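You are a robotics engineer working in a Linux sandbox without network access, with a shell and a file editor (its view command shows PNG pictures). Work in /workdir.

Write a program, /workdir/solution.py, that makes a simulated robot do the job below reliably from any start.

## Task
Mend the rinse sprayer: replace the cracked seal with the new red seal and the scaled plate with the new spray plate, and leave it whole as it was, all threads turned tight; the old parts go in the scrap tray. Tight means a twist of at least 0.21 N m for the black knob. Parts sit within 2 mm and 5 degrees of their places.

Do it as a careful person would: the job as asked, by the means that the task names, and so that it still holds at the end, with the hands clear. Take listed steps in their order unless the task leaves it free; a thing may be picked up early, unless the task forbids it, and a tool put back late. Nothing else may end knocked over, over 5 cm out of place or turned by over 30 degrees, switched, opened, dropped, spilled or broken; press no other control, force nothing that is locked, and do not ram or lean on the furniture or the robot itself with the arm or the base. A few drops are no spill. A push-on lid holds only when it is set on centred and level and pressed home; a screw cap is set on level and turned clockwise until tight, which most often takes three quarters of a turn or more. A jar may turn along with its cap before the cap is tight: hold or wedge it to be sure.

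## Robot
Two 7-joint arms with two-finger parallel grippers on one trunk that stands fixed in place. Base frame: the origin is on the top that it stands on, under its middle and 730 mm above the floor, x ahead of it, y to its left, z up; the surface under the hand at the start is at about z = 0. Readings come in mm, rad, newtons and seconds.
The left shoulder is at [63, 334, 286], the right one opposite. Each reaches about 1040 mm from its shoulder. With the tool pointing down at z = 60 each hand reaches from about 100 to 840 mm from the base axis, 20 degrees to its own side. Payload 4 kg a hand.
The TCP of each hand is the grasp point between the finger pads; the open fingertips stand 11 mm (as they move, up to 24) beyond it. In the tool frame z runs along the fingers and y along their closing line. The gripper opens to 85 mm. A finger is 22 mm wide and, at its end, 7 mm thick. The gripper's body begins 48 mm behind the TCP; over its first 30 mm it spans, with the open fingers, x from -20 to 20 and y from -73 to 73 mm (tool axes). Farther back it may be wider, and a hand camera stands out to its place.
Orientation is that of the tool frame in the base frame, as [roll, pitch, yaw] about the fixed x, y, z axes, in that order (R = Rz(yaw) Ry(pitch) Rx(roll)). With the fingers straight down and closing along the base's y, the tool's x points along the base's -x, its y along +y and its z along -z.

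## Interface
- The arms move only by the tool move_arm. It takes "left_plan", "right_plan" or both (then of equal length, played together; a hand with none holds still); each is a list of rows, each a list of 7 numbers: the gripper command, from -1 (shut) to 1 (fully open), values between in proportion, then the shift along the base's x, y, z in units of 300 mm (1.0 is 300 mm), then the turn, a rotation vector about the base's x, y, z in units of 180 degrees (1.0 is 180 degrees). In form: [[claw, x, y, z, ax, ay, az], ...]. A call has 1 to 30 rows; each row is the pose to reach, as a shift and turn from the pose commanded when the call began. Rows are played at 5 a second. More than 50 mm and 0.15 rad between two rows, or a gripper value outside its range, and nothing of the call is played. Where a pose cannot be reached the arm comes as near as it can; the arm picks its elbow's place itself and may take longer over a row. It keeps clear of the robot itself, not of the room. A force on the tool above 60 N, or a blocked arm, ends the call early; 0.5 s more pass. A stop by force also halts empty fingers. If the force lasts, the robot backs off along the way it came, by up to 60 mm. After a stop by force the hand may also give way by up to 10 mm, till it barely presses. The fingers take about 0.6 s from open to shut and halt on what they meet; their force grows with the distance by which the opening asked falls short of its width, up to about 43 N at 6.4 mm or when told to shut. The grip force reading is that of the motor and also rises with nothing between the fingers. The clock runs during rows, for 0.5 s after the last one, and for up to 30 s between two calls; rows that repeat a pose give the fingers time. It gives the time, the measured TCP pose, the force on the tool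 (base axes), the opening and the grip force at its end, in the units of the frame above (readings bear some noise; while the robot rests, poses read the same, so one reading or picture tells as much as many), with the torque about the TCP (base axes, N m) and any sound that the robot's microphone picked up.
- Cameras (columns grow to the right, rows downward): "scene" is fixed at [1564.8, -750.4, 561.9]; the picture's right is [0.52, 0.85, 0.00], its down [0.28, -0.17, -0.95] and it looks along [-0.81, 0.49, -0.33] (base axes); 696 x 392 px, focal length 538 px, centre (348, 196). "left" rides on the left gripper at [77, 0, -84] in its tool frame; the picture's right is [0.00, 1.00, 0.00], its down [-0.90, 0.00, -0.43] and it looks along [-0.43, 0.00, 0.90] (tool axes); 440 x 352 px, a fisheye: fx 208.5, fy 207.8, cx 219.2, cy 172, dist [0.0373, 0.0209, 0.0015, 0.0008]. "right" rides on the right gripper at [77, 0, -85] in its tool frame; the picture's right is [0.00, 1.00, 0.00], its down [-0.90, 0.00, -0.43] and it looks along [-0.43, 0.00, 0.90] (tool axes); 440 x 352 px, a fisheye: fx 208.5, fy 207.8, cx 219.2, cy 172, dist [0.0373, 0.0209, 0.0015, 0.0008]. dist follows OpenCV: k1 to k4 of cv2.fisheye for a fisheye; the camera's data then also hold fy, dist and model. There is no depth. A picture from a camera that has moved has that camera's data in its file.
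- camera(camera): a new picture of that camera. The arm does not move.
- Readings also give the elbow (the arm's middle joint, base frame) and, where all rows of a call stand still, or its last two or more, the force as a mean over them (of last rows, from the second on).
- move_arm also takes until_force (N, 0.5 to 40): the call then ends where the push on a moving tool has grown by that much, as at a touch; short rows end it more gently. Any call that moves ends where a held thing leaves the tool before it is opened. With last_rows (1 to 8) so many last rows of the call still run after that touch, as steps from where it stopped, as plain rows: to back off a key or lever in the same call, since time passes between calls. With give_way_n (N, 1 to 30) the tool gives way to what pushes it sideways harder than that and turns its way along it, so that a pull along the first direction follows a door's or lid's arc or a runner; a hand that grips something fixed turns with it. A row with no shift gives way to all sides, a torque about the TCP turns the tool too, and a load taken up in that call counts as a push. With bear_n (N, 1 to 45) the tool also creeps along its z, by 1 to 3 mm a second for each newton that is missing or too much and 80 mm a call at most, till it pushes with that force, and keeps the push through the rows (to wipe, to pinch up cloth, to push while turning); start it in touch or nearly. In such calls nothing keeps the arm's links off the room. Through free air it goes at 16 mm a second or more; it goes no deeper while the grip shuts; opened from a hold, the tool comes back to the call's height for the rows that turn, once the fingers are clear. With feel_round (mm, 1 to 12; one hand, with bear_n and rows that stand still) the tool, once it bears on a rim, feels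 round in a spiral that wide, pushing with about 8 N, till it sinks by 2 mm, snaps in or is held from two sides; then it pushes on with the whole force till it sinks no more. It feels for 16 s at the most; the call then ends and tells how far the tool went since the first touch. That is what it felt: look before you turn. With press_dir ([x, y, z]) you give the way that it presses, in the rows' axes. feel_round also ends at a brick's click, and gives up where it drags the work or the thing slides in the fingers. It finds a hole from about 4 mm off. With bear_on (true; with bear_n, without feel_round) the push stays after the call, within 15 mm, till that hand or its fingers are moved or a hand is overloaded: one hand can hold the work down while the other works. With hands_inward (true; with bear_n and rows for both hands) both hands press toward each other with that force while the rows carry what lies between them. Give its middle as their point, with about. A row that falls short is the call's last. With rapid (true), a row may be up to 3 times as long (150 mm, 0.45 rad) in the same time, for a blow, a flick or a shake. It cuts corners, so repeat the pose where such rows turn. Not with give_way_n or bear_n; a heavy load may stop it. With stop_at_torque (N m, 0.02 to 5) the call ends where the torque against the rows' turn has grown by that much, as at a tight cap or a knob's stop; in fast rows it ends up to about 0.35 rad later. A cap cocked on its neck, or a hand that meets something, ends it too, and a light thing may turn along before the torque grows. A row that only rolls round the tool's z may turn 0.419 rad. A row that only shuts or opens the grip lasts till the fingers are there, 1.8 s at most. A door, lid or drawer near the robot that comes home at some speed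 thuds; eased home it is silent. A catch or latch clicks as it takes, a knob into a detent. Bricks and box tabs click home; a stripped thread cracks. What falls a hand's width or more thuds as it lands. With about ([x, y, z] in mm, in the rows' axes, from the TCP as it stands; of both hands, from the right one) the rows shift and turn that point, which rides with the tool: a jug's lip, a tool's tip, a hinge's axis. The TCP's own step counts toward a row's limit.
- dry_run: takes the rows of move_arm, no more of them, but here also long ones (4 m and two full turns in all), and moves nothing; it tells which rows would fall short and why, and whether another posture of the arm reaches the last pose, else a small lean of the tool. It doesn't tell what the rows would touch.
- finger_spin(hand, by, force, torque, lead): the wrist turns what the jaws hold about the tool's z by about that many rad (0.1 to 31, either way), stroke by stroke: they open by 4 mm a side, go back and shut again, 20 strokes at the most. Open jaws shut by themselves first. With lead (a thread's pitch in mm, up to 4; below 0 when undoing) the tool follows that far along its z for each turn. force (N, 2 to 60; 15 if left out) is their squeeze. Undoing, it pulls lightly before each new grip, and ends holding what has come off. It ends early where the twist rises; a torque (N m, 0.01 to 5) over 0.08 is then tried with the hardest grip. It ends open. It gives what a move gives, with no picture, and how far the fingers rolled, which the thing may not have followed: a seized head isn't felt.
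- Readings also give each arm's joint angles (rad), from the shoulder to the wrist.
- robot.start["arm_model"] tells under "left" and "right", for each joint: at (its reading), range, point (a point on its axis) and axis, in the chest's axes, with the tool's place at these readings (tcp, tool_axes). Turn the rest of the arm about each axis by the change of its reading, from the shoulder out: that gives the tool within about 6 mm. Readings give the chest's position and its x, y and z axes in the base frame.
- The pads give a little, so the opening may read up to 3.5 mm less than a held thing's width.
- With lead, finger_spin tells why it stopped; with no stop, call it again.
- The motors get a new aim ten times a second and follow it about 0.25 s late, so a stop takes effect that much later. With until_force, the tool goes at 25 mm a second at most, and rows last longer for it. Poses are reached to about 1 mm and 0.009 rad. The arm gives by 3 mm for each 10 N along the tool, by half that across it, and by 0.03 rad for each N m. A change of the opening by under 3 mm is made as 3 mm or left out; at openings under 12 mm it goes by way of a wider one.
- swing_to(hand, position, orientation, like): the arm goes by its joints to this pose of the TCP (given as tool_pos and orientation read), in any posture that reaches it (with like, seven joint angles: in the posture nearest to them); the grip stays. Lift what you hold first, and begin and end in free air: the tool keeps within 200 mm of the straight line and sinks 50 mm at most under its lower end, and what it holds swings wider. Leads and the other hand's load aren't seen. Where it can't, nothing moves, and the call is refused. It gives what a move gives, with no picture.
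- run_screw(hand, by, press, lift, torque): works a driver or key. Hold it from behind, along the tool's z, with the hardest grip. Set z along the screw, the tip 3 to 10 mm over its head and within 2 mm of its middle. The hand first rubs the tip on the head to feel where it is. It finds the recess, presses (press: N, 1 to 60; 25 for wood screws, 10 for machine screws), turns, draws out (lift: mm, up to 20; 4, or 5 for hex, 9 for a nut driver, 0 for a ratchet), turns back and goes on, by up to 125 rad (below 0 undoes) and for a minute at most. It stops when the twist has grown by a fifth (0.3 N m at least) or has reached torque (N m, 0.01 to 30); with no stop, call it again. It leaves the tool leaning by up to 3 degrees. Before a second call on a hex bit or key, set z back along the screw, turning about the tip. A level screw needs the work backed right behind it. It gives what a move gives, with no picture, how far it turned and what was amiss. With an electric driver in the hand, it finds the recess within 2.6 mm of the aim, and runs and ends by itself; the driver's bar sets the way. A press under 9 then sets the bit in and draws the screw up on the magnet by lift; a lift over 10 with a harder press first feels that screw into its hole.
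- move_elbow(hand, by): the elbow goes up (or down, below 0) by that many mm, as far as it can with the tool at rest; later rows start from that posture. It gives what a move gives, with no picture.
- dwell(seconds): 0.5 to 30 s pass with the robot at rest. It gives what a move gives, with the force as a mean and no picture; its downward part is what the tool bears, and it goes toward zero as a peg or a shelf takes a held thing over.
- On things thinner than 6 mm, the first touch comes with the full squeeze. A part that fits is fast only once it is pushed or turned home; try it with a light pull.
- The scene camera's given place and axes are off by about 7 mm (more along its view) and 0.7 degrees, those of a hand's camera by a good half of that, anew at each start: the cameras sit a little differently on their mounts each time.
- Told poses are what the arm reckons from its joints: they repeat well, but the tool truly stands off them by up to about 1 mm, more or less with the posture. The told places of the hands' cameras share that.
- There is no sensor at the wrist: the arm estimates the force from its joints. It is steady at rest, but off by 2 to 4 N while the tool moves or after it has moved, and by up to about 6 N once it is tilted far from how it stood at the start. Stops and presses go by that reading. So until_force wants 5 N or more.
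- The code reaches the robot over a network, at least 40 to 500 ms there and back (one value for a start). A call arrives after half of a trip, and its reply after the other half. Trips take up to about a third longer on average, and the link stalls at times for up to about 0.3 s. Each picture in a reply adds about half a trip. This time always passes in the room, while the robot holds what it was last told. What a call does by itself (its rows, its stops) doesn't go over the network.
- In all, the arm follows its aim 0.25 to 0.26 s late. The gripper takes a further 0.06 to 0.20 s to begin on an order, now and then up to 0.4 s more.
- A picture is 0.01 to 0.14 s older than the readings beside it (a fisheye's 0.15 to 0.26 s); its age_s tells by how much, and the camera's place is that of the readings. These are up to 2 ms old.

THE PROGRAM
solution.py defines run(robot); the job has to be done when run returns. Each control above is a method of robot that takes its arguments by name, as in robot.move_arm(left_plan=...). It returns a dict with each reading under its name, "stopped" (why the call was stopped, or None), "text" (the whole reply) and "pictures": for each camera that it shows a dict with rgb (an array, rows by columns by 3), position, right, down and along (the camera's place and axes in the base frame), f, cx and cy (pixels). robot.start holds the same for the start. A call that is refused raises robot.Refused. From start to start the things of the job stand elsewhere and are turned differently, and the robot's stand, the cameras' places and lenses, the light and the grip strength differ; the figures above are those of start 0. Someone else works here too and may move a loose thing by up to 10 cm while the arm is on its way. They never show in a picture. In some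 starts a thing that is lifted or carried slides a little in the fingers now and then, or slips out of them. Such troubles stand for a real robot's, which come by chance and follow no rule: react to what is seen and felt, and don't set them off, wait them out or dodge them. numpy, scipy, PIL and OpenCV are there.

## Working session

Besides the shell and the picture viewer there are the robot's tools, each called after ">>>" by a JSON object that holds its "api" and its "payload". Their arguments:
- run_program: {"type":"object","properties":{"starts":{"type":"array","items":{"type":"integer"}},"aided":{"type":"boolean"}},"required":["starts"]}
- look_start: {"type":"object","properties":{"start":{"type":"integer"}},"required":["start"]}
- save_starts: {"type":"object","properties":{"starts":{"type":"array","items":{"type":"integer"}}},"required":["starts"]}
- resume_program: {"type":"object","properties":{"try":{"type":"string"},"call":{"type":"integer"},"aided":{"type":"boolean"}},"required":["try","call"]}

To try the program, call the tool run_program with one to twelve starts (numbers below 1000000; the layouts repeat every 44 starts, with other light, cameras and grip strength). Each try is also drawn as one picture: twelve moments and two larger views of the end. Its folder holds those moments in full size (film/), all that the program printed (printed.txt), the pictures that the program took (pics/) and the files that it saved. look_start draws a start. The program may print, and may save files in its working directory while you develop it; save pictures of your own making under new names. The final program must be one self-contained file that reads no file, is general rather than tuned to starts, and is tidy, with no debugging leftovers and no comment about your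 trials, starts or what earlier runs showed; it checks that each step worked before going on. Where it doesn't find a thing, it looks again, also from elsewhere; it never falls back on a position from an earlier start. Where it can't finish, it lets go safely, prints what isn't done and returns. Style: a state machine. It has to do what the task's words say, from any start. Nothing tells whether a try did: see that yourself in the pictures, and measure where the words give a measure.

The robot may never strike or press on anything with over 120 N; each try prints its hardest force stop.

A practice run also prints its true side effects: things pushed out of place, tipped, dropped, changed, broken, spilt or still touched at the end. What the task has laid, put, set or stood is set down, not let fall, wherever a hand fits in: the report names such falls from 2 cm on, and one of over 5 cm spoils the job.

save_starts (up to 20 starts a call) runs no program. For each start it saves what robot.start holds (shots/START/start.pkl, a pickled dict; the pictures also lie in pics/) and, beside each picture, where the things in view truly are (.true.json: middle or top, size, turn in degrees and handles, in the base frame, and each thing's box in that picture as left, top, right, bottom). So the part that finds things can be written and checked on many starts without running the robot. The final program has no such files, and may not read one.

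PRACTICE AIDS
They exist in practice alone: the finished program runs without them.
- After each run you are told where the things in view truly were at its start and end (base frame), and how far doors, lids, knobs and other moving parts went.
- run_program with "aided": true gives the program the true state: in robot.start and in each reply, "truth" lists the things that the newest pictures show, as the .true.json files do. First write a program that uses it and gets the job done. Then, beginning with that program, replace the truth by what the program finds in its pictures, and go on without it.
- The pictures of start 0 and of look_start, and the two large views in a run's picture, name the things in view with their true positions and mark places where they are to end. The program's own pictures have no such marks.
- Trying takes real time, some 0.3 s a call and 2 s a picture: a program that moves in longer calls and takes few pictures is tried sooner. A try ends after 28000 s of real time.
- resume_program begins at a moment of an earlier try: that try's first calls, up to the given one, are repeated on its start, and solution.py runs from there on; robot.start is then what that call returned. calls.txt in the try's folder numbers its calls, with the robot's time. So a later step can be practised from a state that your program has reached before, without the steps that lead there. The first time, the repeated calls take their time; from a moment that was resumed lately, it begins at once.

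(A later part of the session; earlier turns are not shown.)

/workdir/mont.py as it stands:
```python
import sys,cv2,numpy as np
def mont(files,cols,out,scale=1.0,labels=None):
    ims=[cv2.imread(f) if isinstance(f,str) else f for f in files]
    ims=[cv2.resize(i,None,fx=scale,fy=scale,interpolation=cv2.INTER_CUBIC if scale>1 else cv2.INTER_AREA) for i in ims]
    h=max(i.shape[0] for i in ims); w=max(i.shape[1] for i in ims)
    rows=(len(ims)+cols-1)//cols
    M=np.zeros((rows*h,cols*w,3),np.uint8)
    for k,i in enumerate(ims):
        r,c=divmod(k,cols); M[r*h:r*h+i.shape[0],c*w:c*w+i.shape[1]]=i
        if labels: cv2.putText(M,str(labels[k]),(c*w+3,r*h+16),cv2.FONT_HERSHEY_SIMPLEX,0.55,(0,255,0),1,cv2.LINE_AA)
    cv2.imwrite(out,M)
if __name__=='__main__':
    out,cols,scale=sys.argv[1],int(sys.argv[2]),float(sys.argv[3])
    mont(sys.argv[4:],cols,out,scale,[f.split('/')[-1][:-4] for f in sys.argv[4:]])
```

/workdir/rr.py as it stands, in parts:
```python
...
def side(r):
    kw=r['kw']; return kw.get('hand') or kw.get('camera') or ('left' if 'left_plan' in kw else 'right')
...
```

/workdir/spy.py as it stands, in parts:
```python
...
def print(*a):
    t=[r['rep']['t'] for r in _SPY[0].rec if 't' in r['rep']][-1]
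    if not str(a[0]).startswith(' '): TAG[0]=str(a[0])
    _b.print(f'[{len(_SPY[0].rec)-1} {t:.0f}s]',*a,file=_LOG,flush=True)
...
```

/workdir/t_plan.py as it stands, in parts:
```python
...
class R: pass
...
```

```bash
cd /workdir; cat src/p3_bench.py; cat h_drop.py; cat dr.py
```

```text
class Bench:
    """What is known of the work place."""

    def __init__(self):
        self.board = self.tray = self.foot = None
        self.leaflet_side = 0
        self.lying = {}      # loose part: the middle of its underside
        self.ruled_out = []  # places where a patch of colour turned out not to be the part looked for

    def seat(self, part):
        return at_height(self.foot.centre, part.seat)

    def others(self, part):
        return [(other, centre) for other, centre in self.lying.items() if other is not part]

    def level(self, part, xy, margin=0):
        """The height of what bears a part at places, or stands within a margin of them."""
        supports = [(self.board.outside(xy), BOARD_TOP), (self.tray.outside(xy), TRAY_FLOOR),
                    (self.foot.outside(xy), FOOT_TOP)]
        supports += [(norm(xy - centre[:2]) - other.radius, centre[2] + other.height)
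                     for other, centre in self.others(part)]
        return np.max([top * (beside < margin) for beside, top in supports], 0)

    def in_tray(self, part):
        return part in self.lying and self.tray.outside(self.lying[part][:2]) < 4 - part.radius

    def past_edge(self, xy):
        """How far a place lies beyond the board on the leaflet's side."""
        return self.leaflet_side * self.board.local(xy)[..., 1] - BOARD_SIZE[1] / 2

    def room(self, points, floor, without):
        """Distance of points from all that stands higher than a floor, but for one part."""
        xy, z = points[..., :2], points[..., 2]
        leaflet = max(18, self.past_edge(self.lying.get(without, self.board.centre)[:2]) + without.radius)
        solids = [(norm(xy - self.foot.centre) - 6, STUD_TOP + 5),
                  (norm(xy - self.foot.centre) - 29, RING.seat),
                  (Box(self.foot.centre, self.foot.yaw, (110, 20)).outside(xy), 105),
                  (self.foot.outside(xy), FOOT_TOP),
                  (np.abs(self.tray.outside(xy) + 2) - 2, TRAY_RIM),
                  (0.9 * (leaflet + z / 2 - self.past_edge(xy)), 265)]
        solids += [(norm(xy - centre[:2]) - part.radius, centre[2] + part.height)
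                   for part, centre in self.others(without)]
        return np.min([np.maximum(beside, z - top) for beside, top in solids if top > floor + 1], 0)

    def patches(self, part):
        """Free places on the board for a part, and their costs: least near the sprayer and out of the hand's way."""
        places = self.board.world(grid((0, 0), 420, 24).reshape(-1, 2))
        room = self.room(at_height(places, BOARD_TOP), BOARD_TOP, part) - part.radius
        margin = -self.board.outside(places) - part.radius
        ways = np.array([self.tray.centre] + [centre[:2] for _, centre in self.others(part)]) - self.foot.centre
        off_ways = np.abs(wrap(bearing(places - self.foot.centre)[:, None] - bearing(ways))).min(1)
        costs = (0.04 * norm(places - self.foot.centre) + 0.25 * np.maximum(65 - room, 0)
                 + 0.2 * np.maximum(60 - margin, 0) + 12 * np.maximum(0.55 - off_ways, 0))
        free = (room > 20) & (margin > 20) & (self.tray.outside(places) > 0)
        return places[free], costs[free]

    def find_board(self, views):
        places = grid((500, 0), 720, 8)
        seen = np.array([view.sample(view.board, places, BOARD_TOP) for view in views])
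        board, score = best_box(places, np.where(seen.max(0) > 0, 1, seen.min(0)), BOARD_SIZE, 1)
        self.board = board if score > 0.35 else None
        return self.board is not None

    def fit_board(self, view):
        """Refines the board from an overview. The leaflet stands on its bright side; the other is the table's edge."""
        edge = fit_box(view, view.board, self.board, BOARD_TOP, 15, 35)
        if edge.support > 0.3:
            self.board = Box(edge.centre, edge.yaw, BOARD_SIZE)
        strip = np.stack(np.meshgrid(np.arange(-400, 401, 10), BOARD_SIZE[1] / 2 + np.arange(40, 101, 10)), -1)
        light = {}
        for side in (-1, 1):
            places = self.board.world(side * strip)
            free = view.sample(view.free, places, 0)
            light[side] = (view.sample(view.rgb[..., 2], places, 0) * free).sum() / (free.sum() + 1)
        self.leaflet_side = max(light, key=light.get)

    def find_sprayer(self, view):
        """Finds the whole sprayer by its guard ring."""
        places, z = grid(self.board.centre, 480, 3), RING.seat + RING.height
        radii = norm(grid((0, 0), 45, 3))
        blue = np.clip(view.sample(view.blue * view.free, places, z), 0, 0.4)
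        score = contrast(blue, np.abs(radii - 26) < 3, np.abs(radii - 38) < 5) * (self.board.outside(places) < -30)
        return score.max() > 0.1 and self.find_foot(view, places.reshape(-1, 2)[score.argmax()], 25)

    def find_box(self, view, size, z, corner, near, radius, other):
        """A rectangle of the given size that hides the board within a radius of a place, and is not the other."""
        places = grid(near, radius + 130, 5)
        covered = -view.sample(view.board, places, z) * (self.board.outside(places) < 0)
        allowed = (norm(places - near) < radius) & (self.board.outside(places) < -30)
        if other:
            allowed &= other.outside(places) > 40
        box, score = best_box(places, covered, size, allowed)
        if score < 0.5:
            return None
        edge = fit_box(view, -view.yellow, box, z, corner, 9)
        return Box(edge.centre, edge.yaw, size) if edge.support > 0.45 and abs(edge.growth) < 3.5 else None

    def find_foot(self, view, near, radius):
        foot = self.find_box(view, FOOT_SIZE, FOOT_TOP, 6, near, radius, self.tray)
        self.foot = foot or self.foot
        return foot is not None

    def find_tray(self, view, near, radius):
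        tray = self.find_box(view, TRAY_SIZE, TRAY_RIM, 16, near, radius, self.foot)
        self.tray = tray or self.tray
        return tray is not None

    def find_on_stud(self, view, part):
        """How far off its seat the uppermost part on the stud lies, or None. A fallen seal may lie askew there."""
        seat, askew = self.seat(part), np.zeros(3)
        if part in (OLD_SEAL, NEW_SEAL):
            offsets, radii = grid((0, 0), 48, 1), norm(grid((0, 0), 31, 1))
            coloured = part.looks(view.colour(view.sample(view.rgb, seat[:2] + offsets, seat[2] + part.height)))
            wall = (radii > BOSS_RADIUS) & (radii < part.radius)
            score = contrast(coloured, wall, ~wall & (radii < 31)) * (norm(offsets) < BOSS_RADIUS)
            askew[:2] = offsets.reshape(-1, 2)[score.argmax()]
        hooked = part in (RING, OLD_PLATE) and fit_part(view, part, seat).support < 0.55
        return askew if norm(askew) < BOSS_RADIUS and not hooked and view.shows(part, seat + askew) else None

    def may_lie(self, view, part, xy, z, off_board=25):
        """Whether a circle seen at a place can be this part, and not the sprayer, the leaflet or another part."""
        sight = view.sight_line(xy, z, np.arange(FOOT_TOP, STUD_TOP + 5, 12.0)[:, None])
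        return (norm(sight - self.foot.centre).min() > 28
                and np.all(np.abs(self.board.local(xy)) < np.array(BOARD_SIZE) / 2 + (120, off_board))
                and all(norm(xy - centre[:2]) > 6 for _, centre in self.others(part))
                and all(norm(xy - place) > 25 for place in self.ruled_out))

    def find_part(self, view, part, near, radius):
        """Finds a part that lies flat, or nearly so, within a radius of a place."""
        places, z = grid(near, radius + 40, 2), BOARD_TOP + part.height
        seen = cv2.erode(view.sample(view.free, places, z), np.ones((5, 5))) > 0.99
        score = circles(view, places, z, part.radius, seen) * (norm(places - near) < radius)
        while score.max() > 0.6:
            xy = places.reshape(-1, 2)[score.argmax()]
            score[norm(places - xy) < 15] = 0
            level = self.level(part, xy)
            centre = at_height(view.sight_line(xy, z, level + part.height), level)
            if self.may_lie(view, part, xy, z) and view.shows(part, centre):
                self.lying[part] = at_height(fit_part(view, part, centre).centre, level)
                return True
        return False

    def find_fallen(self, view, part):
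        """Finds a part by its colour, however it lies, on the bench or hooked on the stud."""
        low, high = BOARD_TOP + 15, STUD_TOP - 8
        found = [at_height(xy, low - 12) for xy in view.blobs(part, low) if self.may_lie(view, part, xy, low, 70)
                 and all(norm(xy - centre[:2]) > other.radius + 7 for other, centre in self.others(part))]
        play = {RING: 35, OLD_PLATE: 16, NEW_PLATE: 16}.get(part, 0)  # how far off the stud it can hang
        found += [at_height(xy, high - 20) for xy in view.blobs(part, high) if norm(xy - self.foot.centre) < play
                  and all(norm(xy - place) > 12 for place in self.ruled_out)]
        if found:
            self.lying[part] = min(found, key=lambda centre: norm(centre - view.place))
        return bool(found)

# ---- development harness: lets parts go at awkward places and has the job recover them
MAXT=(60,1450)
_Job=Job
class Job(_Job):
    def __init__(s,robot):
        super().__init__(robot)
        s.rng=np.random.default_rng(int(robot.start['pictures']['scene']['rgb'].sum())%100003)
        tests=[(State.FIT,RING),(State.FIT,KNOB),(State.FIT,NEW_PLATE)]
        s.steps=list(STEPS[:4])
        for k in range(4):
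            s.steps+=[tests[i] for i in s.rng.permutation(3)]
            if k==0: s.steps+=[(State.SCRAP,OLD_PLATE)]
            if k==1: s.steps+=[(State.SCRAP,OLD_SEAL),(State.FIT,NEW_SEAL)]
        s.dropped=False; s.n=0
    def tr(s,part):
        for r in _SPY[0].rec[::-1]:
            for t in r['rep'].get('truth') or []:
                if t['name']==part.name and 'centre' in t: return f"{[int(c) for c in t['centre']]} tilt {t['tilt']}"
    def next_state(s,step,part):
        s.n+=s.dropped
        if s.n>16 and not s.arm.hold:
            print(f"  RESULT FAIL {part.name} {s.tr(part)}"); s.dropped=False; s.n=0; s.misses=0
            s.steps=[x for x in s.steps if x[1] is not part]
            raise_next[0]=1
        if _SPY[0].rec[-1]['rep'].get('t',0)>MAXT[1]: raise SystemExit('time')
        return super().next_state(step,part)
    def run(s):
        for _ in range(400):
            if not s.steps: break
            step,part=s.steps[0]; raise_next[0]=0
            state=s.next_state(step,part)
            if raise_next[0]: s.lie=None; continue
            print(describe(state,part))
            try:
                getattr(s,state.name.lower())(part)
                if state is step: s.steps.pop(0)
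            except (Trouble,s.robot.Refused) as t:
                print(f"  {t}"); s.recover()
                if s.misses>1: s.unsure.add(part)
    def drop(s,part,kind):
        b,arm,rng=s.bench,s.arm,s.rng
        for _ in range(2000):
            xy=b.board.world(rng.uniform([-380,-115],[380,115]))
            ok={'foot':-25<b.foot.outside(xy)<25 and norm(xy-b.foot.centre)>45,'stud':norm(xy-b.foot.centre)<35,'tray':abs(b.tray.outside(xy))<22,'any':b.tray.outside(xy)>0}[kind]
            if ok and 330<arm.distance(xy)<780: break
        pose=Pose(at_height(xy,205),arm.azimuth(xy)+rng.uniform(-1.2,1.2),rng.uniform(-0.3,0.68))
        pose=replace(pose,place=pose.place-at_height((arm.hold.offset@pose.axes)[:2],0))
        arm.go_over(pose)
        arm.opening=min(part.grip.opening+12,85); end=replace(arm.aim,place=arm.aim.place+at_height(30*unit(rng.uniform(0,7)),0))
        arm.play([arm.aim.towards(end,k) for k in (.2,.5,.8,1,1)]); arm.set_fingers(part.grip.squeeze); s.dropped=True; s.n=0
        print(f"  DROP {kind} {s.tr(part)}")
        arm.check_hold()
    def fit(s,part):
        if not s.dropped: s.drop(part,s.rng.choice(['foot','any','any','stud' if part is RING else 'foot']))
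        print(f"  RESULT ok {part.name} n={s.n} {s.tr(part)}"); (super().fit if part is NEW_SEAL else s.set_aside)(part); s.dropped=False; s.n=0
    def scrap(s,part):
        if not s.dropped and s.arm.hold: s.drop(part,'tray')
        super().scrap(part); print(f"  RESULT ok {part.name} n={s.n} {s.tr(part)}"); s.dropped=False; s.n=0
raise_next=[0]
import sys,glob,re
AB={'search':'S','examine':'E','fetch':'F','set aside':'A','scrap':'C','fit':'T','lift off':'L','unscrew':'U','drag':'D','turn over':'O'}
def short(t):
    for a,b in (('not in the fingers','slip'),('no room or reach','ROOM'),('is not seen','UNSEEN'),('seemed','NOFIT'),('not found','NOTFOUND'),('met something above','MET'),('did not close','NOCLOSE'),('not between','NOTBETW'),('in the way','INWAY'),('no bare','NOBARE'),('falls short','SHORT'),('was stopped','STOPPED'),('not in the tray','NOTTRAY'),('not on the stud','NOTONSTUD'),('does not go on','NOGO'),('sit true','NOTTRUE'),('caught','CAUGHT')):
        if a in t: return b
    return t[:30]
for f in sorted(glob.glob(f'runs/{sys.argv[1]}_*/log.txt')):
    cur=None; out=[]
    for l in open(f):
        m=re.match(r'\[(\d+) (\d+)s\] (.*)',l)
        if not m: continue
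        i,t,x=int(m[1]),int(m[2]),m[3]
        if 'DROP' in x:
            d=re.search(r'DROP (\w+) (.*)',x); cur=[f"{f.split('start')[1][:3]}@{i} {part[:4] if part[:2]!='bl' else part.split()[-1]} {d[1]} {d[2].replace(', ',',').replace(' tilt ',' t')}:"]; first=True
        elif 'RESULT' in x and cur:
            r=re.search(r'RESULT (\w+).*tilt (\d+)',x); ok=r and r[1]=='ok' and (int(r[2])<8 or part[:2] in('sc','cr'))
            cur.append('=> '+('ok' if ok else 'BAD '+x[x.index('['):] if r else 'BAD'))
            if not ok or len(sys.argv)>2: print(*cur)
            else: out.append(cur[0].split(' ',1)[1].split(' [')[0]+cur[0][cur[0].index(']')+1:-1]+f'/{len(cur)-2}')
            cur=None
        elif x.startswith('  '):
            if cur and not first: cur[-1]+='!'+short(x.strip())
            elif not cur and 'ABORT' not in x: out.append(f'({i} {short(x.strip())})')
            first=False
        else:
            part=x.split(': ')[-1]
            if cur: cur.append(AB.get(x.split(':')[0],x)+(str(i) if x.startswith('exam') else ''))
    if cur: print(*cur,'=> unfinished')
    print('   ok:',', '.join(out))
```

```bash
cd /workdir; cat src/p2_view.py; cat spy.py; cat sub.py
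```

```text
# ---------------------------------------------------------------- seeing

class View:
    """A picture, its colour maps and its camera; mount is the correction of the camera's told pose."""

    def __init__(self, picture, mount=np.zeros(6)):
        self.picture = picture
        self.fisheye = picture.get("model") == "fisheye"
        left, _, right = np.linalg.svd([picture["right"], picture["down"], picture["along"]])
        self.told_axes = left @ right
        self.remount(mount)

        self.rgb = cv2.GaussianBlur(picture["rgb"].astype(np.float32), (0, 0), 0.6)
        r, g, b = cv2.split(self.rgb)
        self.tone = np.log(self.rgb + 20)
        self.yellow = (np.minimum(r, g) - b) / (np.maximum(r, g) + 8)
        self.blue = (b - r) / (np.maximum(b, r) + 12)

        self.free = np.ones_like(r)  # of the fingers and the lens's dark rim
        if self.fisheye:
            rows, columns = np.indices(r.shape)
            off_centre = np.abs(columns - picture["cx"])
            self.free[rows > np.interp(off_centre, [90, 200], [192, 250])] = 0
            self.free[np.hypot(off_centre, rows - picture["cy"]) > 232] = 0
        self.board = np.clip(16 * (self.yellow - 0.31), -1, 1) * self.free  # 1 on it, -1 off it, 0 unseen
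        self.gain = np.ones(3)
        lit = self.rgb[self.board > 0.8]
        unclipped = lit[lit[:, 0] < 242]
        if len(unclipped) > 300:
            hue = np.median(unclipped, 0)
            self.gain = BOARD_RGB / hue * hue[1] / np.median(lit[:, 1])

    def remount(self, mount):
        self.place = self.picture["position"] + mount[:3] @ self.told_axes
        self.axes = Rotation.from_rotvec(mount[3:]).as_matrix() @ self.told_axes

    def _bend(self, angle):
        k1, k2, k3, k4 = self.picture["dist"]
        square = angle ** 2
        return angle * (1 + square * (k1 + square * (k2 + square * (k3 + square * k4))))

    def pixels(self, points):
        lens = self.picture
        seen = (points - self.place) @ self.axes.T
        if self.fisheye:
            off_axis = norm(seen[..., :2]) + 1e-9
            scale = self._bend(np.arctan2(off_axis, seen[..., 2])) / off_axis
        else:
            scale = 1 / np.maximum(seen[..., 2], 1e-3)
        focal = [lens["f"], lens.get("fy", lens["f"])]
        return seen[..., :2] * scale[..., None] * focal + [lens["cx"], lens["cy"]]

    def on_level(self, pixels, z):
        """Where the rays of a hand camera's pixels meet the height z."""
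        lens = self.picture
        flat = (pixels - [lens["cx"], lens["cy"]]) / [lens["f"], lens["fy"]]
        bent = norm(flat) + 1e-9
        table = np.linspace(0, 1.4, 300)
        angle = np.interp(bent, self._bend(table), table)
        rays = at_height(flat * (np.sin(angle) / bent)[..., None], np.cos(angle)) @ self.axes
        return self.place[:2] + rays[..., :2] * ((z - self.place[2]) / rays[..., 2])[..., None]

    def sight_line(self, xy, z, other_z):
        """Where the line of sight to a place at the height z passes another height."""
        return xy + (self.place[:2] - xy) * (other_z - z) / (self.place[2] - z)

    def sample(self, image, places, z):
        """Values of an image at a two-dimensional array of places; zero outside the picture."""
        pixels = np.clip(self.pixels(at_height(places, z)), -1e4, 1e4).astype(np.float32)
        return cv2.remap(image, pixels[..., 0], pixels[..., 1], cv2.INTER_LINEAR)

    def colour(self, rgb):
        """Red over green, green over blue and brightness, with the light judged by the board."""
        r, g, b = np.moveaxis(rgb * self.gain, -1, 0)
        return np.stack([(r - g) / (r + g + 20), (g - b) / (g + b + 20), g / BOARD_RGB[1]], -1)

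    def shows(self, part, centre, axes=np.eye(3)):
        """Whether a part's colour is seen where its face would be, or the uppermost of it."""
        face = np.linspace(*part.face, 4)[:, None, None] * unit(np.linspace(-np.pi, np.pi, 36))
        points = centre + at_height(face, part.height) @ axes
        points = points[None, points[..., 2] > points[..., 2].max() - 6]
        return part.looks(self.colour(np.median(self.sample(self.rgb, points[..., :2], points[..., 2]), (0, 1))))

    def blobs(self, part, z):
        """The places, at the height z, of the patches that have a part's colour and about its size."""
        colour = self.colour(self.rgb)
        for brightest in (np.inf, 0.6, 0.3):
            mask = part.looks(colour) & (colour[..., 2] < brightest) & (self.free > 0)
            mask = cv2.medianBlur(mask.astype(np.uint8), 3)
            for outline in cv2.findContours(mask, cv2.RETR_LIST, cv2.CHAIN_APPROX_NONE)[0]:
                xy, radius = cv2.minEnclosingCircle(self.on_level(outline[:, 0], z).astype(np.float32))
                if cv2.contourArea(outline, True) < -60 and 0.75 * part.radius < radius < 1.3 * part.radius + 6:
                    yield np.array(xy)

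    def edges(self, image, points, normals, reach):
        """Along each normal, the offset of the steepest fall of the image, and that fall."""
        offsets = np.linspace(-reach - 1.5, reach + 1.5, 49)
        profile = self.sample(image, points[:, None, :2] + offsets[:, None] * normals[:, None], points[:, 2:])
        span = max(1, round(1.2 / (offsets[1] - offsets[0])))
        fall = profile[:, :-2 * span] - profile[:, 2 * span:]
        fall = norm(fall) if fall.ndim == 3 else fall
        offsets = offsets[span:-span]
        peak = offsets[fall.argmax(1)]
        crest = np.maximum(fall - 0.6 * fall.max(1, keepdims=True), 0) + 1e-9
        crest *= np.abs(offsets - peak[:, None]) < 2
        return crest @ offsets / crest.sum(1), fall.max(1)


def correlate(values, stencil):
    return cv2.filter2D(values.astype(np.float32), -1, stencil.astype(np.float32), borderType=cv2.BORDER_CONSTANT)


def contrast(values, inner, outer):
    """At each place, how much higher the values are under one stencil than under another."""
    return correlate(values, inner / inner.sum() - outer / outer.sum())


def best_box(places, values, size, allowed):
    """The rectangle of a given size in which values of 1 stand out most from values of -1, and how clearly."""
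    stencil = grid((0, 0), np.hypot(*size) / 2 + 25, places[0, 1, 0] - places[0, 0, 0])
    best, best_score = None, 0
    for yaw in np.radians(np.arange(0, 180, 3)):
        gap = Box(np.zeros(2), yaw, size).outside(stencil)
        score = contrast(values, (gap < 0) & (gap > -30), (gap > 0) & (gap < 25)) / 2 * allowed
        if score.max() > best_score:
            best, best_score = Box(places.reshape(-1, 2)[score.argmax()], yaw, size), score.max()
    return best, best_score


def edge_field(tone, blur, thinning):
    """The edges of an image, as complex numbers of twice their direction and of a size up to 1."""
    down, right = np.gradient(cv2.GaussianBlur(tone, (0, 0), blur), axis=(0, 1))
    slope = right + 1j * down
    strongest = cv2.dilate((np.abs(slope) ** 2).sum(-1), np.ones((thinning, thinning)))
    return (slope ** 2).sum(-1) / (strongest + 0.04 ** 2)


def circles(view, places, z, radius, seen=True):
    """At each place, the share of a circle round it that edges in the picture follow, at the places seen."""
    direction = edge_field(view.sample(view.tone, places, z), 0.7, 1) * seen
    stencil = grid((0, 0), radius + 4, places[0, 1, 0] - places[0, 0, 0])
    weights = np.exp(-((norm(stencil) - radius) / 2) ** 2)
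    wanted = weights / weights.sum() * np.exp(2j * bearing(stencil))
    return correlate(direction.real, wanted.real) + correlate(direction.imag, wanted.imag)


@dataclass
class Outline:
    """A shape fitted to edges: its pose, the share of edges that agree, and their pixels."""
    centre: np.ndarray
    yaw: float
    growth: float
    support: float
    pixels: np.ndarray
    heights: np.ndarray


def fit_outline(view, image, shape, centre, yaw, reach):
    """Moves a shape onto the edges of an image. shape(centre, yaw) gives its points and their normals."""
    pose = np.array([*centre, yaw, 0.0])
    for span in (reach, max(reach / 2, 2.5), 2.5, 2):
        points, normals = shape(pose[:2], pose[2])
        points[:, :2] += pose[3] * normals
        offsets, falls = view.edges(image, points, normals, span)
        lever = points[:, :2] - pose[:2]
        turn = lever[:, 0] * normals[:, 1] - lever[:, 1] * normals[:, 0]
        slopes = np.column_stack([normals, turn, np.ones(len(points))])
        usable = falls > 0.06
        step = np.zeros(4)
        for scale in np.geomspace(span, 0.5, 8):
            weights = usable / (1 + ((offsets - slopes @ step) / scale) ** 2) ** 2
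            normal_matrix = slopes.T @ (slopes * weights[:, None]) + np.diag([0.05, 0.05, 1, 0.5])
            step = np.linalg.solve(normal_matrix, slopes.T @ (weights * offsets) - [0, 0, 0, 0.5 * pose[3]])
        pose += step
    pixel = norm(view.place - points.mean(0)) / view.picture["f"]
    agree = usable & (np.abs(offsets - slopes @ step) < max(0.5, 0.7 * pixel))
    found = points + at_height(offsets[:, None] * normals, 0)
    return Outline(pose[:2], pose[2], pose[3], agree.mean(), view.pixels(found[agree]), points[agree, 2])


def fit_part(view, part, centre, reach=4):
    """The silhouette of a part that lies level; centre is the middle of its underside."""
    def shape(middle, _):
        normals = unit(np.linspace(0, 2 * np.pi, 90, endpoint=False))
        rim = middle + part.radius * normals
        wall_hidden = np.sum((view.place[:2] - rim) * normals, 1) < 0
        return at_height(rim, centre[2] + part.height * wall_hidden), normals
    return fit_outline(view, view.blue if part is RING else view.tone, shape, centre[:2], 0, reach)


def fit_box(view, image, box, z, corner, reach):
    """The sides of a level rectangle, without its corners."""
    def shape(centre, yaw):
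        moved, points, normals = Box(centre, yaw, box.size), [], []
        for across in (0, 1):
            for side in (-1, 1):
                line = np.full((24, 2), side * box.size[across] / 2)
                line[:, 1 - across] = np.linspace(-1, 1, 24) * (box.size[1 - across] / 2 - corner)
                points.append(moved.world(line))
                normals.append(np.tile(side * moved.axes[across], (24, 1)))
        return at_height(np.vstack(points), z), np.vstack(normals)
    return fit_outline(view, image, shape, box.centre, box.yaw, reach)


def spoke_yaw(view, centre):
    """The direction of the guard ring's spokes, up to quarter turns: four narrow streaks with little red."""
    angles = np.radians(np.arange(360))
    places = centre[:2] + np.arange(13, 21)[:, None, None] * unit(angles)
    streaks = black_tophat(view.sample(view.rgb[..., 0], places, centre[2] + 3.2), (1, 31), mode="wrap")
    folded, angles = streaks.mean(0).reshape(4, 90).mean(0), angles[:90]
    peak = angles[((np.abs(wrap(angles[:, None] - angles, QUARTER)) < 0.12) @ folded).argmax()]
    offsets = wrap(angles - peak, QUARTER)
    weights = np.maximum(folded - (folded.max() + folded.min()) / 2, 0) * (np.abs(offsets) < 0.3)
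    return peak + weights @ offsets / (weights.sum() + 1e-9)


def match_outline(view, field, part, middles, axes, corners):
    """For an array of a part's poses, how well the edges of a picture follow its outlines."""
    axis = axes[:, None, 2]
    outwards = unit(np.linspace(0, 2 * np.pi, corners, endpoint=False)) @ axes[:, :2]
    match = 0
    for radius, bottom, top in part.drums:
        rim = middles[:, None] + radius * outwards
        sight = view.place - rim
        ends = np.where((sight * outwards).sum(-1) * (sight * axis).sum(-1) > 0, bottom, top) - part.middle
        outline = view.pixels(rim + ends[..., None] * axis) @ [1, 1j]
        sides = np.roll(outline, 1, 1) - outline
        edges = map_coordinates(field, [(outline + sides / 2).imag, (outline + sides / 2).real], order=1)
        match -= (np.abs(sides) * ((edges * np.exp(-2j * np.angle(sides))).real + 0.25)).sum(1)
    return match * norm(view.place - middles.mean(0)) / (4 * np.pi * part.radius * view.picture["f"])


def fit_lie(views, part, near, level):
    """The middle and the Lie of a part that lies anyhow near a place; level(xy, margin) is the height beneath it.

    Guesses of x, y, lowest height, tilt and its direction are shaken less and less, and the best are kept.
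    """
    random = np.random.default_rng(0)
    tilts = np.linspace(0, np.pi, 9) if part.neck else np.linspace(0, QUARTER, 6)
    guesses = np.array([[*near, tilt, towards] for tilt, towards in product(tilts, np.radians(range(0, 360, 30)))])
    rounds = [([12, 12, 7, 0, 0], 300, 1.6, 16)]
    rounds += [(shake * np.array([3, 3, 3, 0.2, 0.4]), 40, *((1.6, 16) if shake > 0.4 else (0.6, 32)))
               for shake in np.geomspace(1, 0.08, 14)]
    for shake, count, blur, corners in rounds:
        tries = guesses[:, None] + shake * random.normal(size=(len(guesses), count, 5))
        tries[:, 0] = guesses
        x = tries.reshape(-1, 5)
        middles = at_height(x[:, :2], x[:, 2] + part.depth(x[:, 3]))
        axes = Rotation.from_euler("yz", x[:, 3:]).inv().as_matrix()
        scores = np.mean([match_outline(view, edge_field(view.tone, blur, 3) * view.free, part, middles, axes, corners)
                          for view in views], 0)
        afloat = np.minimum(np.abs(x[:, 2] - level(x[:, :2], 0)), np.abs(x[:, 2] - BOARD_TOP))
        scores -= 0.01 * np.minimum(afloat, 8) + 0.02 * np.abs(np.sin(2 * x[:, 3]))
        winners = scores.reshape(-1, count).argmax(1) + count * np.arange(len(guesses))
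        winners = winners[np.argsort(-scores[winners])][:len(winners) if blur > 1 else len(winners) * 3 // 4]
        guesses = x[winners]
    middle, axes, score = middles[winners[0]], axes[winners[0]], scores[winners[0]]
    coloured = any(view.shows(part, middle - part.height * axes[2], axes) for view in views)
    on_bare_board = all(level(middle[:2], margin) == BOARD_TOP for margin in (-15, 10))
    doubtful = abs(axes[2, 2]) < 0.5 and not on_bare_board  # a straight edge looks much like a standing disc
    if score < (0 if part.neck else 0.22 if doubtful else 0.08) or not coloured:
        return None, None
    axis = axes[2] if part.neck else axes[2] * np.sign(axes[2, 2])
    if abs(axis[2]) > (0.94 if part.neck else 0.99):
        return middle, UPRIGHT if axis[2] > 0 else UPSIDE_DOWN
    return middle, Lie(np.arccos(axis[2]), bearing(axis))


def find_mount(views, foot):
    """The mount that makes views of the whole sprayer agree, and how well they then do, in pixels."""
    guess = np.array([0, 0, 0, 0, 0, 0, *foot.centre, foot.yaw, 0, 0], float)
    for reach in (14, 4):
        seen = []
        for view in views:
            view.remount(guess[:6])
            seen.append((view, fit_part(view, RING, at_height(guess[6:8], RING.seat), reach),
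                         fit_box(view, -view.yellow, Box(guess[6:8], guess[8], FOOT_SIZE), FOOT_TOP, 6, reach)))

        def errors(x):
            parts = [x[:3] / 8, x[3:6] / 0.016]
            for view, ring, base in seen:
                view.remount(x[:6])
                per_mm = view.picture["f"] / (view.place[2] - np.array([RING.seat + RING.height, FOOT_TOP]))
                off_ring = norm(view.on_level(ring.pixels, ring.heights) - x[6:8]) - RING.radius
                off_base = Box(x[6:8], x[8], FOOT_SIZE).outside(view.on_level(base.pixels, base.heights))
                parts += [off_ring * per_mm[0] - x[9], off_base * per_mm[1] - x[10]]
            return np.concatenate(parts)

        fit = least_squares(errors, guess, loss="soft_l1", f_scale=0.4,
                            x_scale=[1, 1, 1, 0.01, 0.01, 0.01, 1, 1, 0.01, 1, 1])
        guess = fit.x
    support = min(min(ring.support, base.support) for _, ring, base in seen)
    return guess[:6], float(np.std(fit.fun)) if support > 0.3 else np.inf


# ---- development wrapper: records every call, picture and truth ----
import builtins as _b, pickle as _pk, time as _tm, traceback as _tb
_LOG=open('log.txt','w')
class _Spy:
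    def __init__(s,r):
        s._r=r; s.Refused=r.Refused; s.rec=[]; s.start=s._note('start',{},r.start)
    def _note(s,name,kw,rep):
        s.rec.append(dict(name=name,kw={k:v for k,v in kw.items()},rep={k:v for k,v in rep.items() if k!='text' or name in('finger_spin','swing_to')},tag=TAG[0]))
        return rep
    def __getattr__(s,n):
        f=getattr(s._r,n)
        return lambda **kw: s._note(n,kw,f(**kw))
TAG=['']; _SPY=[None]; MAXT=globals().get('MAXT',(25,2600))
def print(*a):
    t=[r['rep']['t'] for r in _SPY[0].rec if 't' in r['rep']][-1]
    if not str(a[0]).startswith(' '): TAG[0]=str(a[0])
    _b.print(f'[{len(_SPY[0].rec)-1} {t:.0f}s]',*a,file=_LOG,flush=True)
_rec=Job.recover; _NT=[0]
def _rec2(s):
    _rec(s); _NT[0]+=1
    if _NT[0]>=MAXT[0] or [r['rep']['t'] for r in _SPY[0].rec if 't' in r['rep']][-1]>MAXT[1]: raise SystemExit('too many troubles')
Job.recover=_rec2
_run=run; _init=Job.__init__; _JOB=[None]
def _init2(s,r): _init(s,r); _JOB[0]=s
Job.__init__=_init2
def run(robot):
    _SPY[0]=sp=_Spy(robot)
    try: _run(sp)
    except SystemExit as e: print(' ABORT',e)
    except Exception:
        print(_tb.format_exc()); raise
    finally:
        sp.rec[0]['mounts']={a.side:a.mount for a in _JOB[0].arms}
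        _pk.dump(sp.rec,open('rec.pkl','wb'))
        _b.print(open('log.txt').read().strip().split('\n')[-1][:200])
def sub(f,a,b):
    f='/workdir/src/'+{'1':'p1_head','2':'p2_view','3':'p3_bench','4':'p4_arm','5':'p5_job'}[str(f)]+'.py'
    s=open(f).read(); assert s.count(a)==1,(f,a,s.count(a)); open(f,'w').write(s.replace(a,b))
```

```bash
cd /workdir; python3 dr.py 029; sed -n '/^\[29[0-9] /,/^\[345 /p' runs/029_start176/log.txt | head -40; cat rr.py | head -60
```

```text
176@303 scal tray [369,-165,28] t26: S E308 F C!UNSEEN C!UNSEEN C!UNSEEN C!UNSEEN C!UNSEEN C!UNSEEN C!UNSEEN C!UNSEEN C!UNSEEN C!UNSEEN C!UNSEEN C!UNSEEN C!UNSEEN C!UNSEEN C!UNSEEN C!UNSEEN C!UNSEEN C!UNSEEN C!UNSEEN C!UNSEEN C!UNSEEN C!UNSEEN C!UNSEEN C!UNSEEN C!UNSEEN C!UNSEEN C!UNSEEN C!UNSEEN C!UNSEEN C!UNSEEN C!UNSEEN C!UNSEEN C!UNSEEN C!UNSEEN C!UNSEEN C!UNSEEN C!UNSEEN C!UNSEEN C!UNSEEN C!UNSEEN C!UNSEEN C!UNSEEN C!UNSEEN C!UNSEEN C!UNSEEN C!UNSEEN  ABORT too many troubles => unfinished
   ok: knob any t0/7, spra foot t24/7, ring stud t0/7
177@591 spra any [674,155,14] t180: S E596  ABORT time => unfinished
   ok: spra any t0/7, ring any t41/7, (208 slip), (259 RESULT ok blue guard ring n=14), knob any t180/10, scal tray t0/4, ring any t46/7, knob foot t0/7
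179@572 spra any [376,20,22] t20: S E579 F!NOCLOSE E594 D  ABORT time => unfinished
   ok: spra any t0/7, knob foot t0/7, ring any t0/4, (291 slip), (349 RESULT ok blue guard ring n=11), scal tray t44/7, ring any t45/10
   ok: (84 NOTBETW), (94 NOTBETW), knob foot t90/10, spra any t0/7, ring stud t180/10, scal tray t0/4, ring foot t0/7
183@459 knob foot [419,114,21] t180: S E468 F A E491 F A E516 F A E541 F A E566 F A => BAD [577, 61, 22] tilt 90
183@607 ring stud [400,60,22] t163: S E614 F  ABORT time => unfinished
   ok: (52 slip), spra any t30/7, knob any t61/7, ring any t32/7, (342 slip), (370 RESULT ok blue guard ring n=11), scal tray t180/7
186@495 knob foot [717,216,22] t90: S E500 F A E523 F  ABORT time => unfinished
   ok: spra any t28/7, ring any t0/4, knob any t82/16, scal tray t180/4, spra any t0/7
192@525 spra any [496,298,14] t0: S E530  ABORT time => unfinished
   ok: ring stud t164/13, (214 slip), (242 slip), spra foot t28/7, knob foot t180/13, scal tray t0/4
200@475 knob any [1411,-227,-349] t90: S E492!NOFIT S E504!NOFIT S!NOTFOUND S E532!NOFIT S E558!NOFIT S E570!NOFIT S!NOTFOUND S E598!NOFIT S E622!NOFIT => BAD [2514, 464, -717] tilt 59
   ok: spra any t180/10, knob foot t180/10, ring any t153/10, scal tray t180/4
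[293 766s] lift off: scaled plate
[300 782s] scrap: scaled plate
[303 788s]   DROP tray [369, -165, 28] tilt 26
[303 788s]   the scaled plate is not in the fingers
[304 790s] search: scaled plate
[308 795s] examine: scaled plate
[316 809s] fetch: scaled plate
[322 831s] scrap: scaled plate
[334 845s]   the tray is not seen
[334 845s] scrap: scaled plate
[346 859s]   the tray is not seen
[346 859s] scrap: scaled plate
[358 873s]   the tray is not seen
[358 873s] scrap: scaled plate
[370 886s]   the tray is not seen
[370 886s] scrap: scaled plate
[382 900s]   the tray is not seen
[382 900s] scrap: scaled plate
[394 914s]   the tray is not seen
[394 914s] scrap: scaled plate
[406 927s]   the tray is not seen
[406 927s] scrap: scaled plate
[418 941s]   the tray is not seen
[418 941s] scrap: scaled plate
[430 955s]   the tray is not seen
[430 955s] scrap: scaled plate
[442 968s]   the tray is not seen
[442 968s] scrap: scaled plate
[454 982s]   the tray is not seen
[454 982s] scrap: scaled plate
[466 996s]   the tray is not seen
[466 996s] scrap: scaled plate
[478 1010s]   the tray is not seen
[478 1010s] scrap: scaled plate
[490 1023s]   the tray is not seen
[490 1023s] scrap: scaled plate
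[502 1037s]   the tray is not seen
[502 1037s] scrap: scaled plate
[514 1051s]   the tray is not seen
[514 1051s] scrap: scaled plate
import pickle,sys,numpy as np,cv2
from mont import mont
_C={}
def R(run):
    if run not in _C: _C.clear(); _C[run]=pickle.load(open(f'/workdir/runs/{run}/rec.pkl','rb'))
    return _C[run]
def side(r):
    kw=r['kw']; return kw.get('hand') or kw.get('camera') or ('left' if 'left_plan' in kw else 'right')
def line(run,i,names=()):
    r=R(run)[i]; rep=r['rep']; h=side(r); o=f"{i} {r['name'][:6]}"
    if h+'_tool_pos' in rep:
        g=lambda k:rep[h+'_'+k]
        o+=f" {h[0]} n{len(r['kw'].get(h+'_plan',[]))} {''.join(f'{k[:5]}={v} ' for k,v in r['kw'].items() if 'plan' not in k and k not in('hand','position','orientation','like','lead','force'))}t{rep['t']:.0f} p{g('tool_pos')} F{g('wrist_force')} w{g('grip_width')} g{g('gripper_force')} {(rep['stopped'] or '').replace('stopped in row','row')[:60]}"
        if 'fingers rolled' in rep: o+=f" rolled {rep['fingers rolled']}/{rep['strokes']}"
        if rep.get('heard'): o+=' HEARD '+str(rep['heard'])[:50]
    for t in rep.get('truth') or []:
        if 'centre' in t and any(n in t['name'] for n in names): o+=f" |{t['name'].split()[-1][:4]}{t['centre']} y{t['yaw']} t{t['tilt']}"
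    return o.replace(', ',',').replace('.0,',',').replace('.0]',']')
def pics(items,cols=4,scale=1.0,out='v/a.png'):
    ims=[];lab=[]
    for run,i in items:
        rec=R(run)
        while rec[i]['name']!='camera': i-=1
        ims.append(np.ascontiguousarray(list(rec[i]['rep']['pictures'].values())[0]['rgb'][:,:,::-1])); lab.append(f"{run[-4:].lstrip('start')} {i} {rec[i]['tag'][:22]}")
    mont(ims,cols,out,scale,lab)
if __name__=='__main__':
    run=sys.argv[1]
    if run=='pics': pics([(a.split(':')[0],int(i)) for a in sys.argv[3:] for i in a.split(':')[1].split(',')],int(sys.argv[2]))
    else:
        for i in range(int(sys.argv[2]),min(int(sys.argv[3])+1,len(R(run)))): print(line(run,i,sys.argv[4:]))
```

```bash
cd /workdir; cat t_plan.py | head -40; python3 - <<'E'
import rr,numpy as np
from scipy.spatial.transform import Rotation as Ro
rec=rr.R('029_start183')
for i in range(459,600):
    r=rec[i]; rep=r['rep']; h=rr.side(r)
    if r['name']=='camera' and r['tag'].startswith('exam') and rec[i+1]['name']!='camera' and rec[i+2]['name']!='camera':
        print(i,[(t['centre'],t['yaw'],t['tilt']) for t in rep.get('truth') or [] if 'knob' in t['name'] and 'centre' in t])
    if r['name']=='move_arm' and 'until_force' in r['kw']:
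        M=Ro.from_euler('xyz',rep[h+'_orientation']).as_matrix()
        print(i,r['tag'][:8],h,rep[h+'_tool_pos'],'lean %.2f head %.2f'%(np.arcsin(M[2,0]),np.arctan2(M[1,0],M[0,0])),np.round(rep[h+'_joint angles'],1))
E
```

```text
import pickle,json,time
exec(open('clean.py').read())
np.set_printoptions(precision=0,suppress=True,linewidth=200)
def truth(st):
    T={}
    for c in('scene','left','right'):
        j=json.load(open(f'shots/{st}/pics/000_{c}.true.json')); j=j if isinstance(j,list) else j.get('things') or list(j.values())[0]
        T.update({t['name']:t for t in j})
    return T
xy=lambda t:np.array((t.get('centre') or t['top'])[:2],float)
class R: pass
def setup(st):
    T=truth(st); r=R(); r.start=pickle.load(open(f'shots/{st}/start.pkl','rb')); j=Job(r); b=j.bench
    yaw=np.radians(T['scrap tray']['yaw']); b.tray=Box(xy(T['scrap tray']),yaw,TRAY_SIZE); b.board=Box(b.tray.centre+300*unit(yaw),yaw,BOARD_SIZE)
    b.leaflet_side=np.sign(b.board.local(xy(T['sprayer leaflet']))[1]); b.foot=Box(xy(T['rinse sprayer']),np.radians(T['rinse sprayer']['yaw']),FOOT_SIZE)
    for p in(NEW_SEAL,NEW_PLATE):
        if p.name in T: b.lying[p]=at_height(xy(T[p.name]),8)
    return j,b,yaw
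if __name__=='__main__':
  for st in range(44):
    j,b,yaw=setup(st)
    o=[st,round(np.degrees(yaw))]; t0=time.time()
    def sd(centres,costs):
        part=j.arm.hold.part
        pose,c=plan_resting(j.arm,centres,costs); b.lying[part]=c; j.arm.hold=None
        o.append(f"{part.name.split()[-1][:2]}:{j.arm.side[0]}{j.arm.distance(c):.0f}/{norm(c[:2]-(b.tray if part in(OLD_PLATE,OLD_SEAL) else b.foot).centre):.0f}/t{pose.heading-j.arm.azimuth(c):.1f}/l{pose.lean}")
    j.set_down=sd; j.look_at_sprayer=j.look_at_tray=lambda:None; j.look_at_part=j.look_in_tray=lambda p:None; b.find_part=lambda *a:True; j.take_arm=lambda *a:None
    class V:
        board=None
        def sample(s,im,p,z): return np.ones(p.shape[:2])
    for a in j.arms: a.look_down=lambda *k:V()
    try:
        j.arm=j.nearest(b.foot.centre)
        for p in(KNOB,RING): j.arm.hold=Hold(p,p.grip); j.set_aside(p)
        j.arm=j.nearest(b.foot.centre,b.tray.centre)
        for p in(OLD_PLATE,OLD_SEAL): j.arm.hold=Hold(p,p.grip); j.scrap(p)
        for p in(NEW_SEAL,NEW_PLATE,RING,KNOB):
            if p not in b.lying: continue
            a=j.nearest(b.lying[p],b.foot.centre); h,pose=plan_taking(a,p,b.lying[p],p.grip,UPRIGHT,0.3 if p is RING else None); c=b.lying.pop(p)
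            if pose.lean or abs(pose.heading-a.azimuth(c))>1: o.append(f"{p.name[:3]}:{a.side[0]}{a.distance(c):.0f}/t{pose.heading-a.azimuth(c):.1f}/l{pose.lean}")
476 [([419.0, 114.0, 21.0], -165.0, 180)]
479 fetch: b left [426.9, 112.6, 36.0] lean -0.62 head -0.08 [ 0.3  1.  -0.2  1.3 -0.1  1.4 -0.3]
489 set asid left [555.4, 73.8, 51.6] lean 0.68 head -0.48 [ 0.6  0.7  0.2  2.2  0.2 -0.4 -0.3]
490 set asid left [555.5, 73.5, 36.2] lean 0.68 head -0.48 [ 0.6  0.8  0.2  2.2  0.2 -0.5 -0.3]
503 [([560.0, 65.0, 22.0], 61.0, 90)]
506 fetch: b left [569.5, 59.9, 39.9] lean -0.35 head -0.51 [ 0.4  1.2 -0.1  0.8  0.1  1.5 -0. ]
514 set asid left [556.7, 72.2, 56.7] lean 0.67 head -0.48 [ 0.6  0.7  0.1  2.1  0.1 -0.4 -0.2]
515 set asid left [557.5, 72.2, 41.1] lean 0.67 head -0.48 [ 0.6  0.8  0.1  2.1  0.1 -0.4 -0.2]
528 [([578.0, 62.0, 22.0], -28.0, 90)]
531 fetch: b left [587.3, 57.1, 39.6] lean -0.35 head -0.46 [ 0.4  1.3 -0.1  0.6  0.1  1.6 -0. ]
539 set asid left [556.8, 72.3, 57.2] lean 0.68 head -0.48 [ 0.6  0.7  0.1  2.1  0.1 -0.4 -0.2]
540 set asid left [556.1, 72.5, 40.3] lean 0.68 head -0.48 [ 0.6  0.8  0.1  2.1  0.1 -0.5 -0.2]
553 [([577.0, 61.0, 22.0], -30.0, 90)]
556 fetch: b left [585.9, 56.1, 39.3] lean -0.35 head -0.52 [ 0.4  1.3 -0.1  0.6  0.1  1.6 -0. ]
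564 set asid left [556.4, 72.5, 57.3] lean 0.68 head -0.48 [ 0.6  0.7  0.1  2.1  0.2 -0.4 -0.2]
565 set asid left [557.0, 72.2, 40.5] lean 0.68 head -0.48 [ 0.6  0.8  0.1  2.1  0.2 -0.5 -0.2]
578 [([579.0, 60.0, 22.0], -29.0, 90)]
581 fetch: b left [588.0, 55.0, 39.1] lean -0.35 head -0.50 [ 0.4  1.3 -0.1  0.6  0.1  1.6 -0. ]
589 set asid left [556.9, 72.8, 57.3] lean 0.68 head -0.48 [ 0.6  0.7  0.1  2.1  0.2 -0.4 -0.2]
590 set asid left [556.9, 71.9, 40.3] lean 0.68 head -0.48 [ 0.6  0.8  0.1  2.1  0.2 -0.5 -0.2]
```

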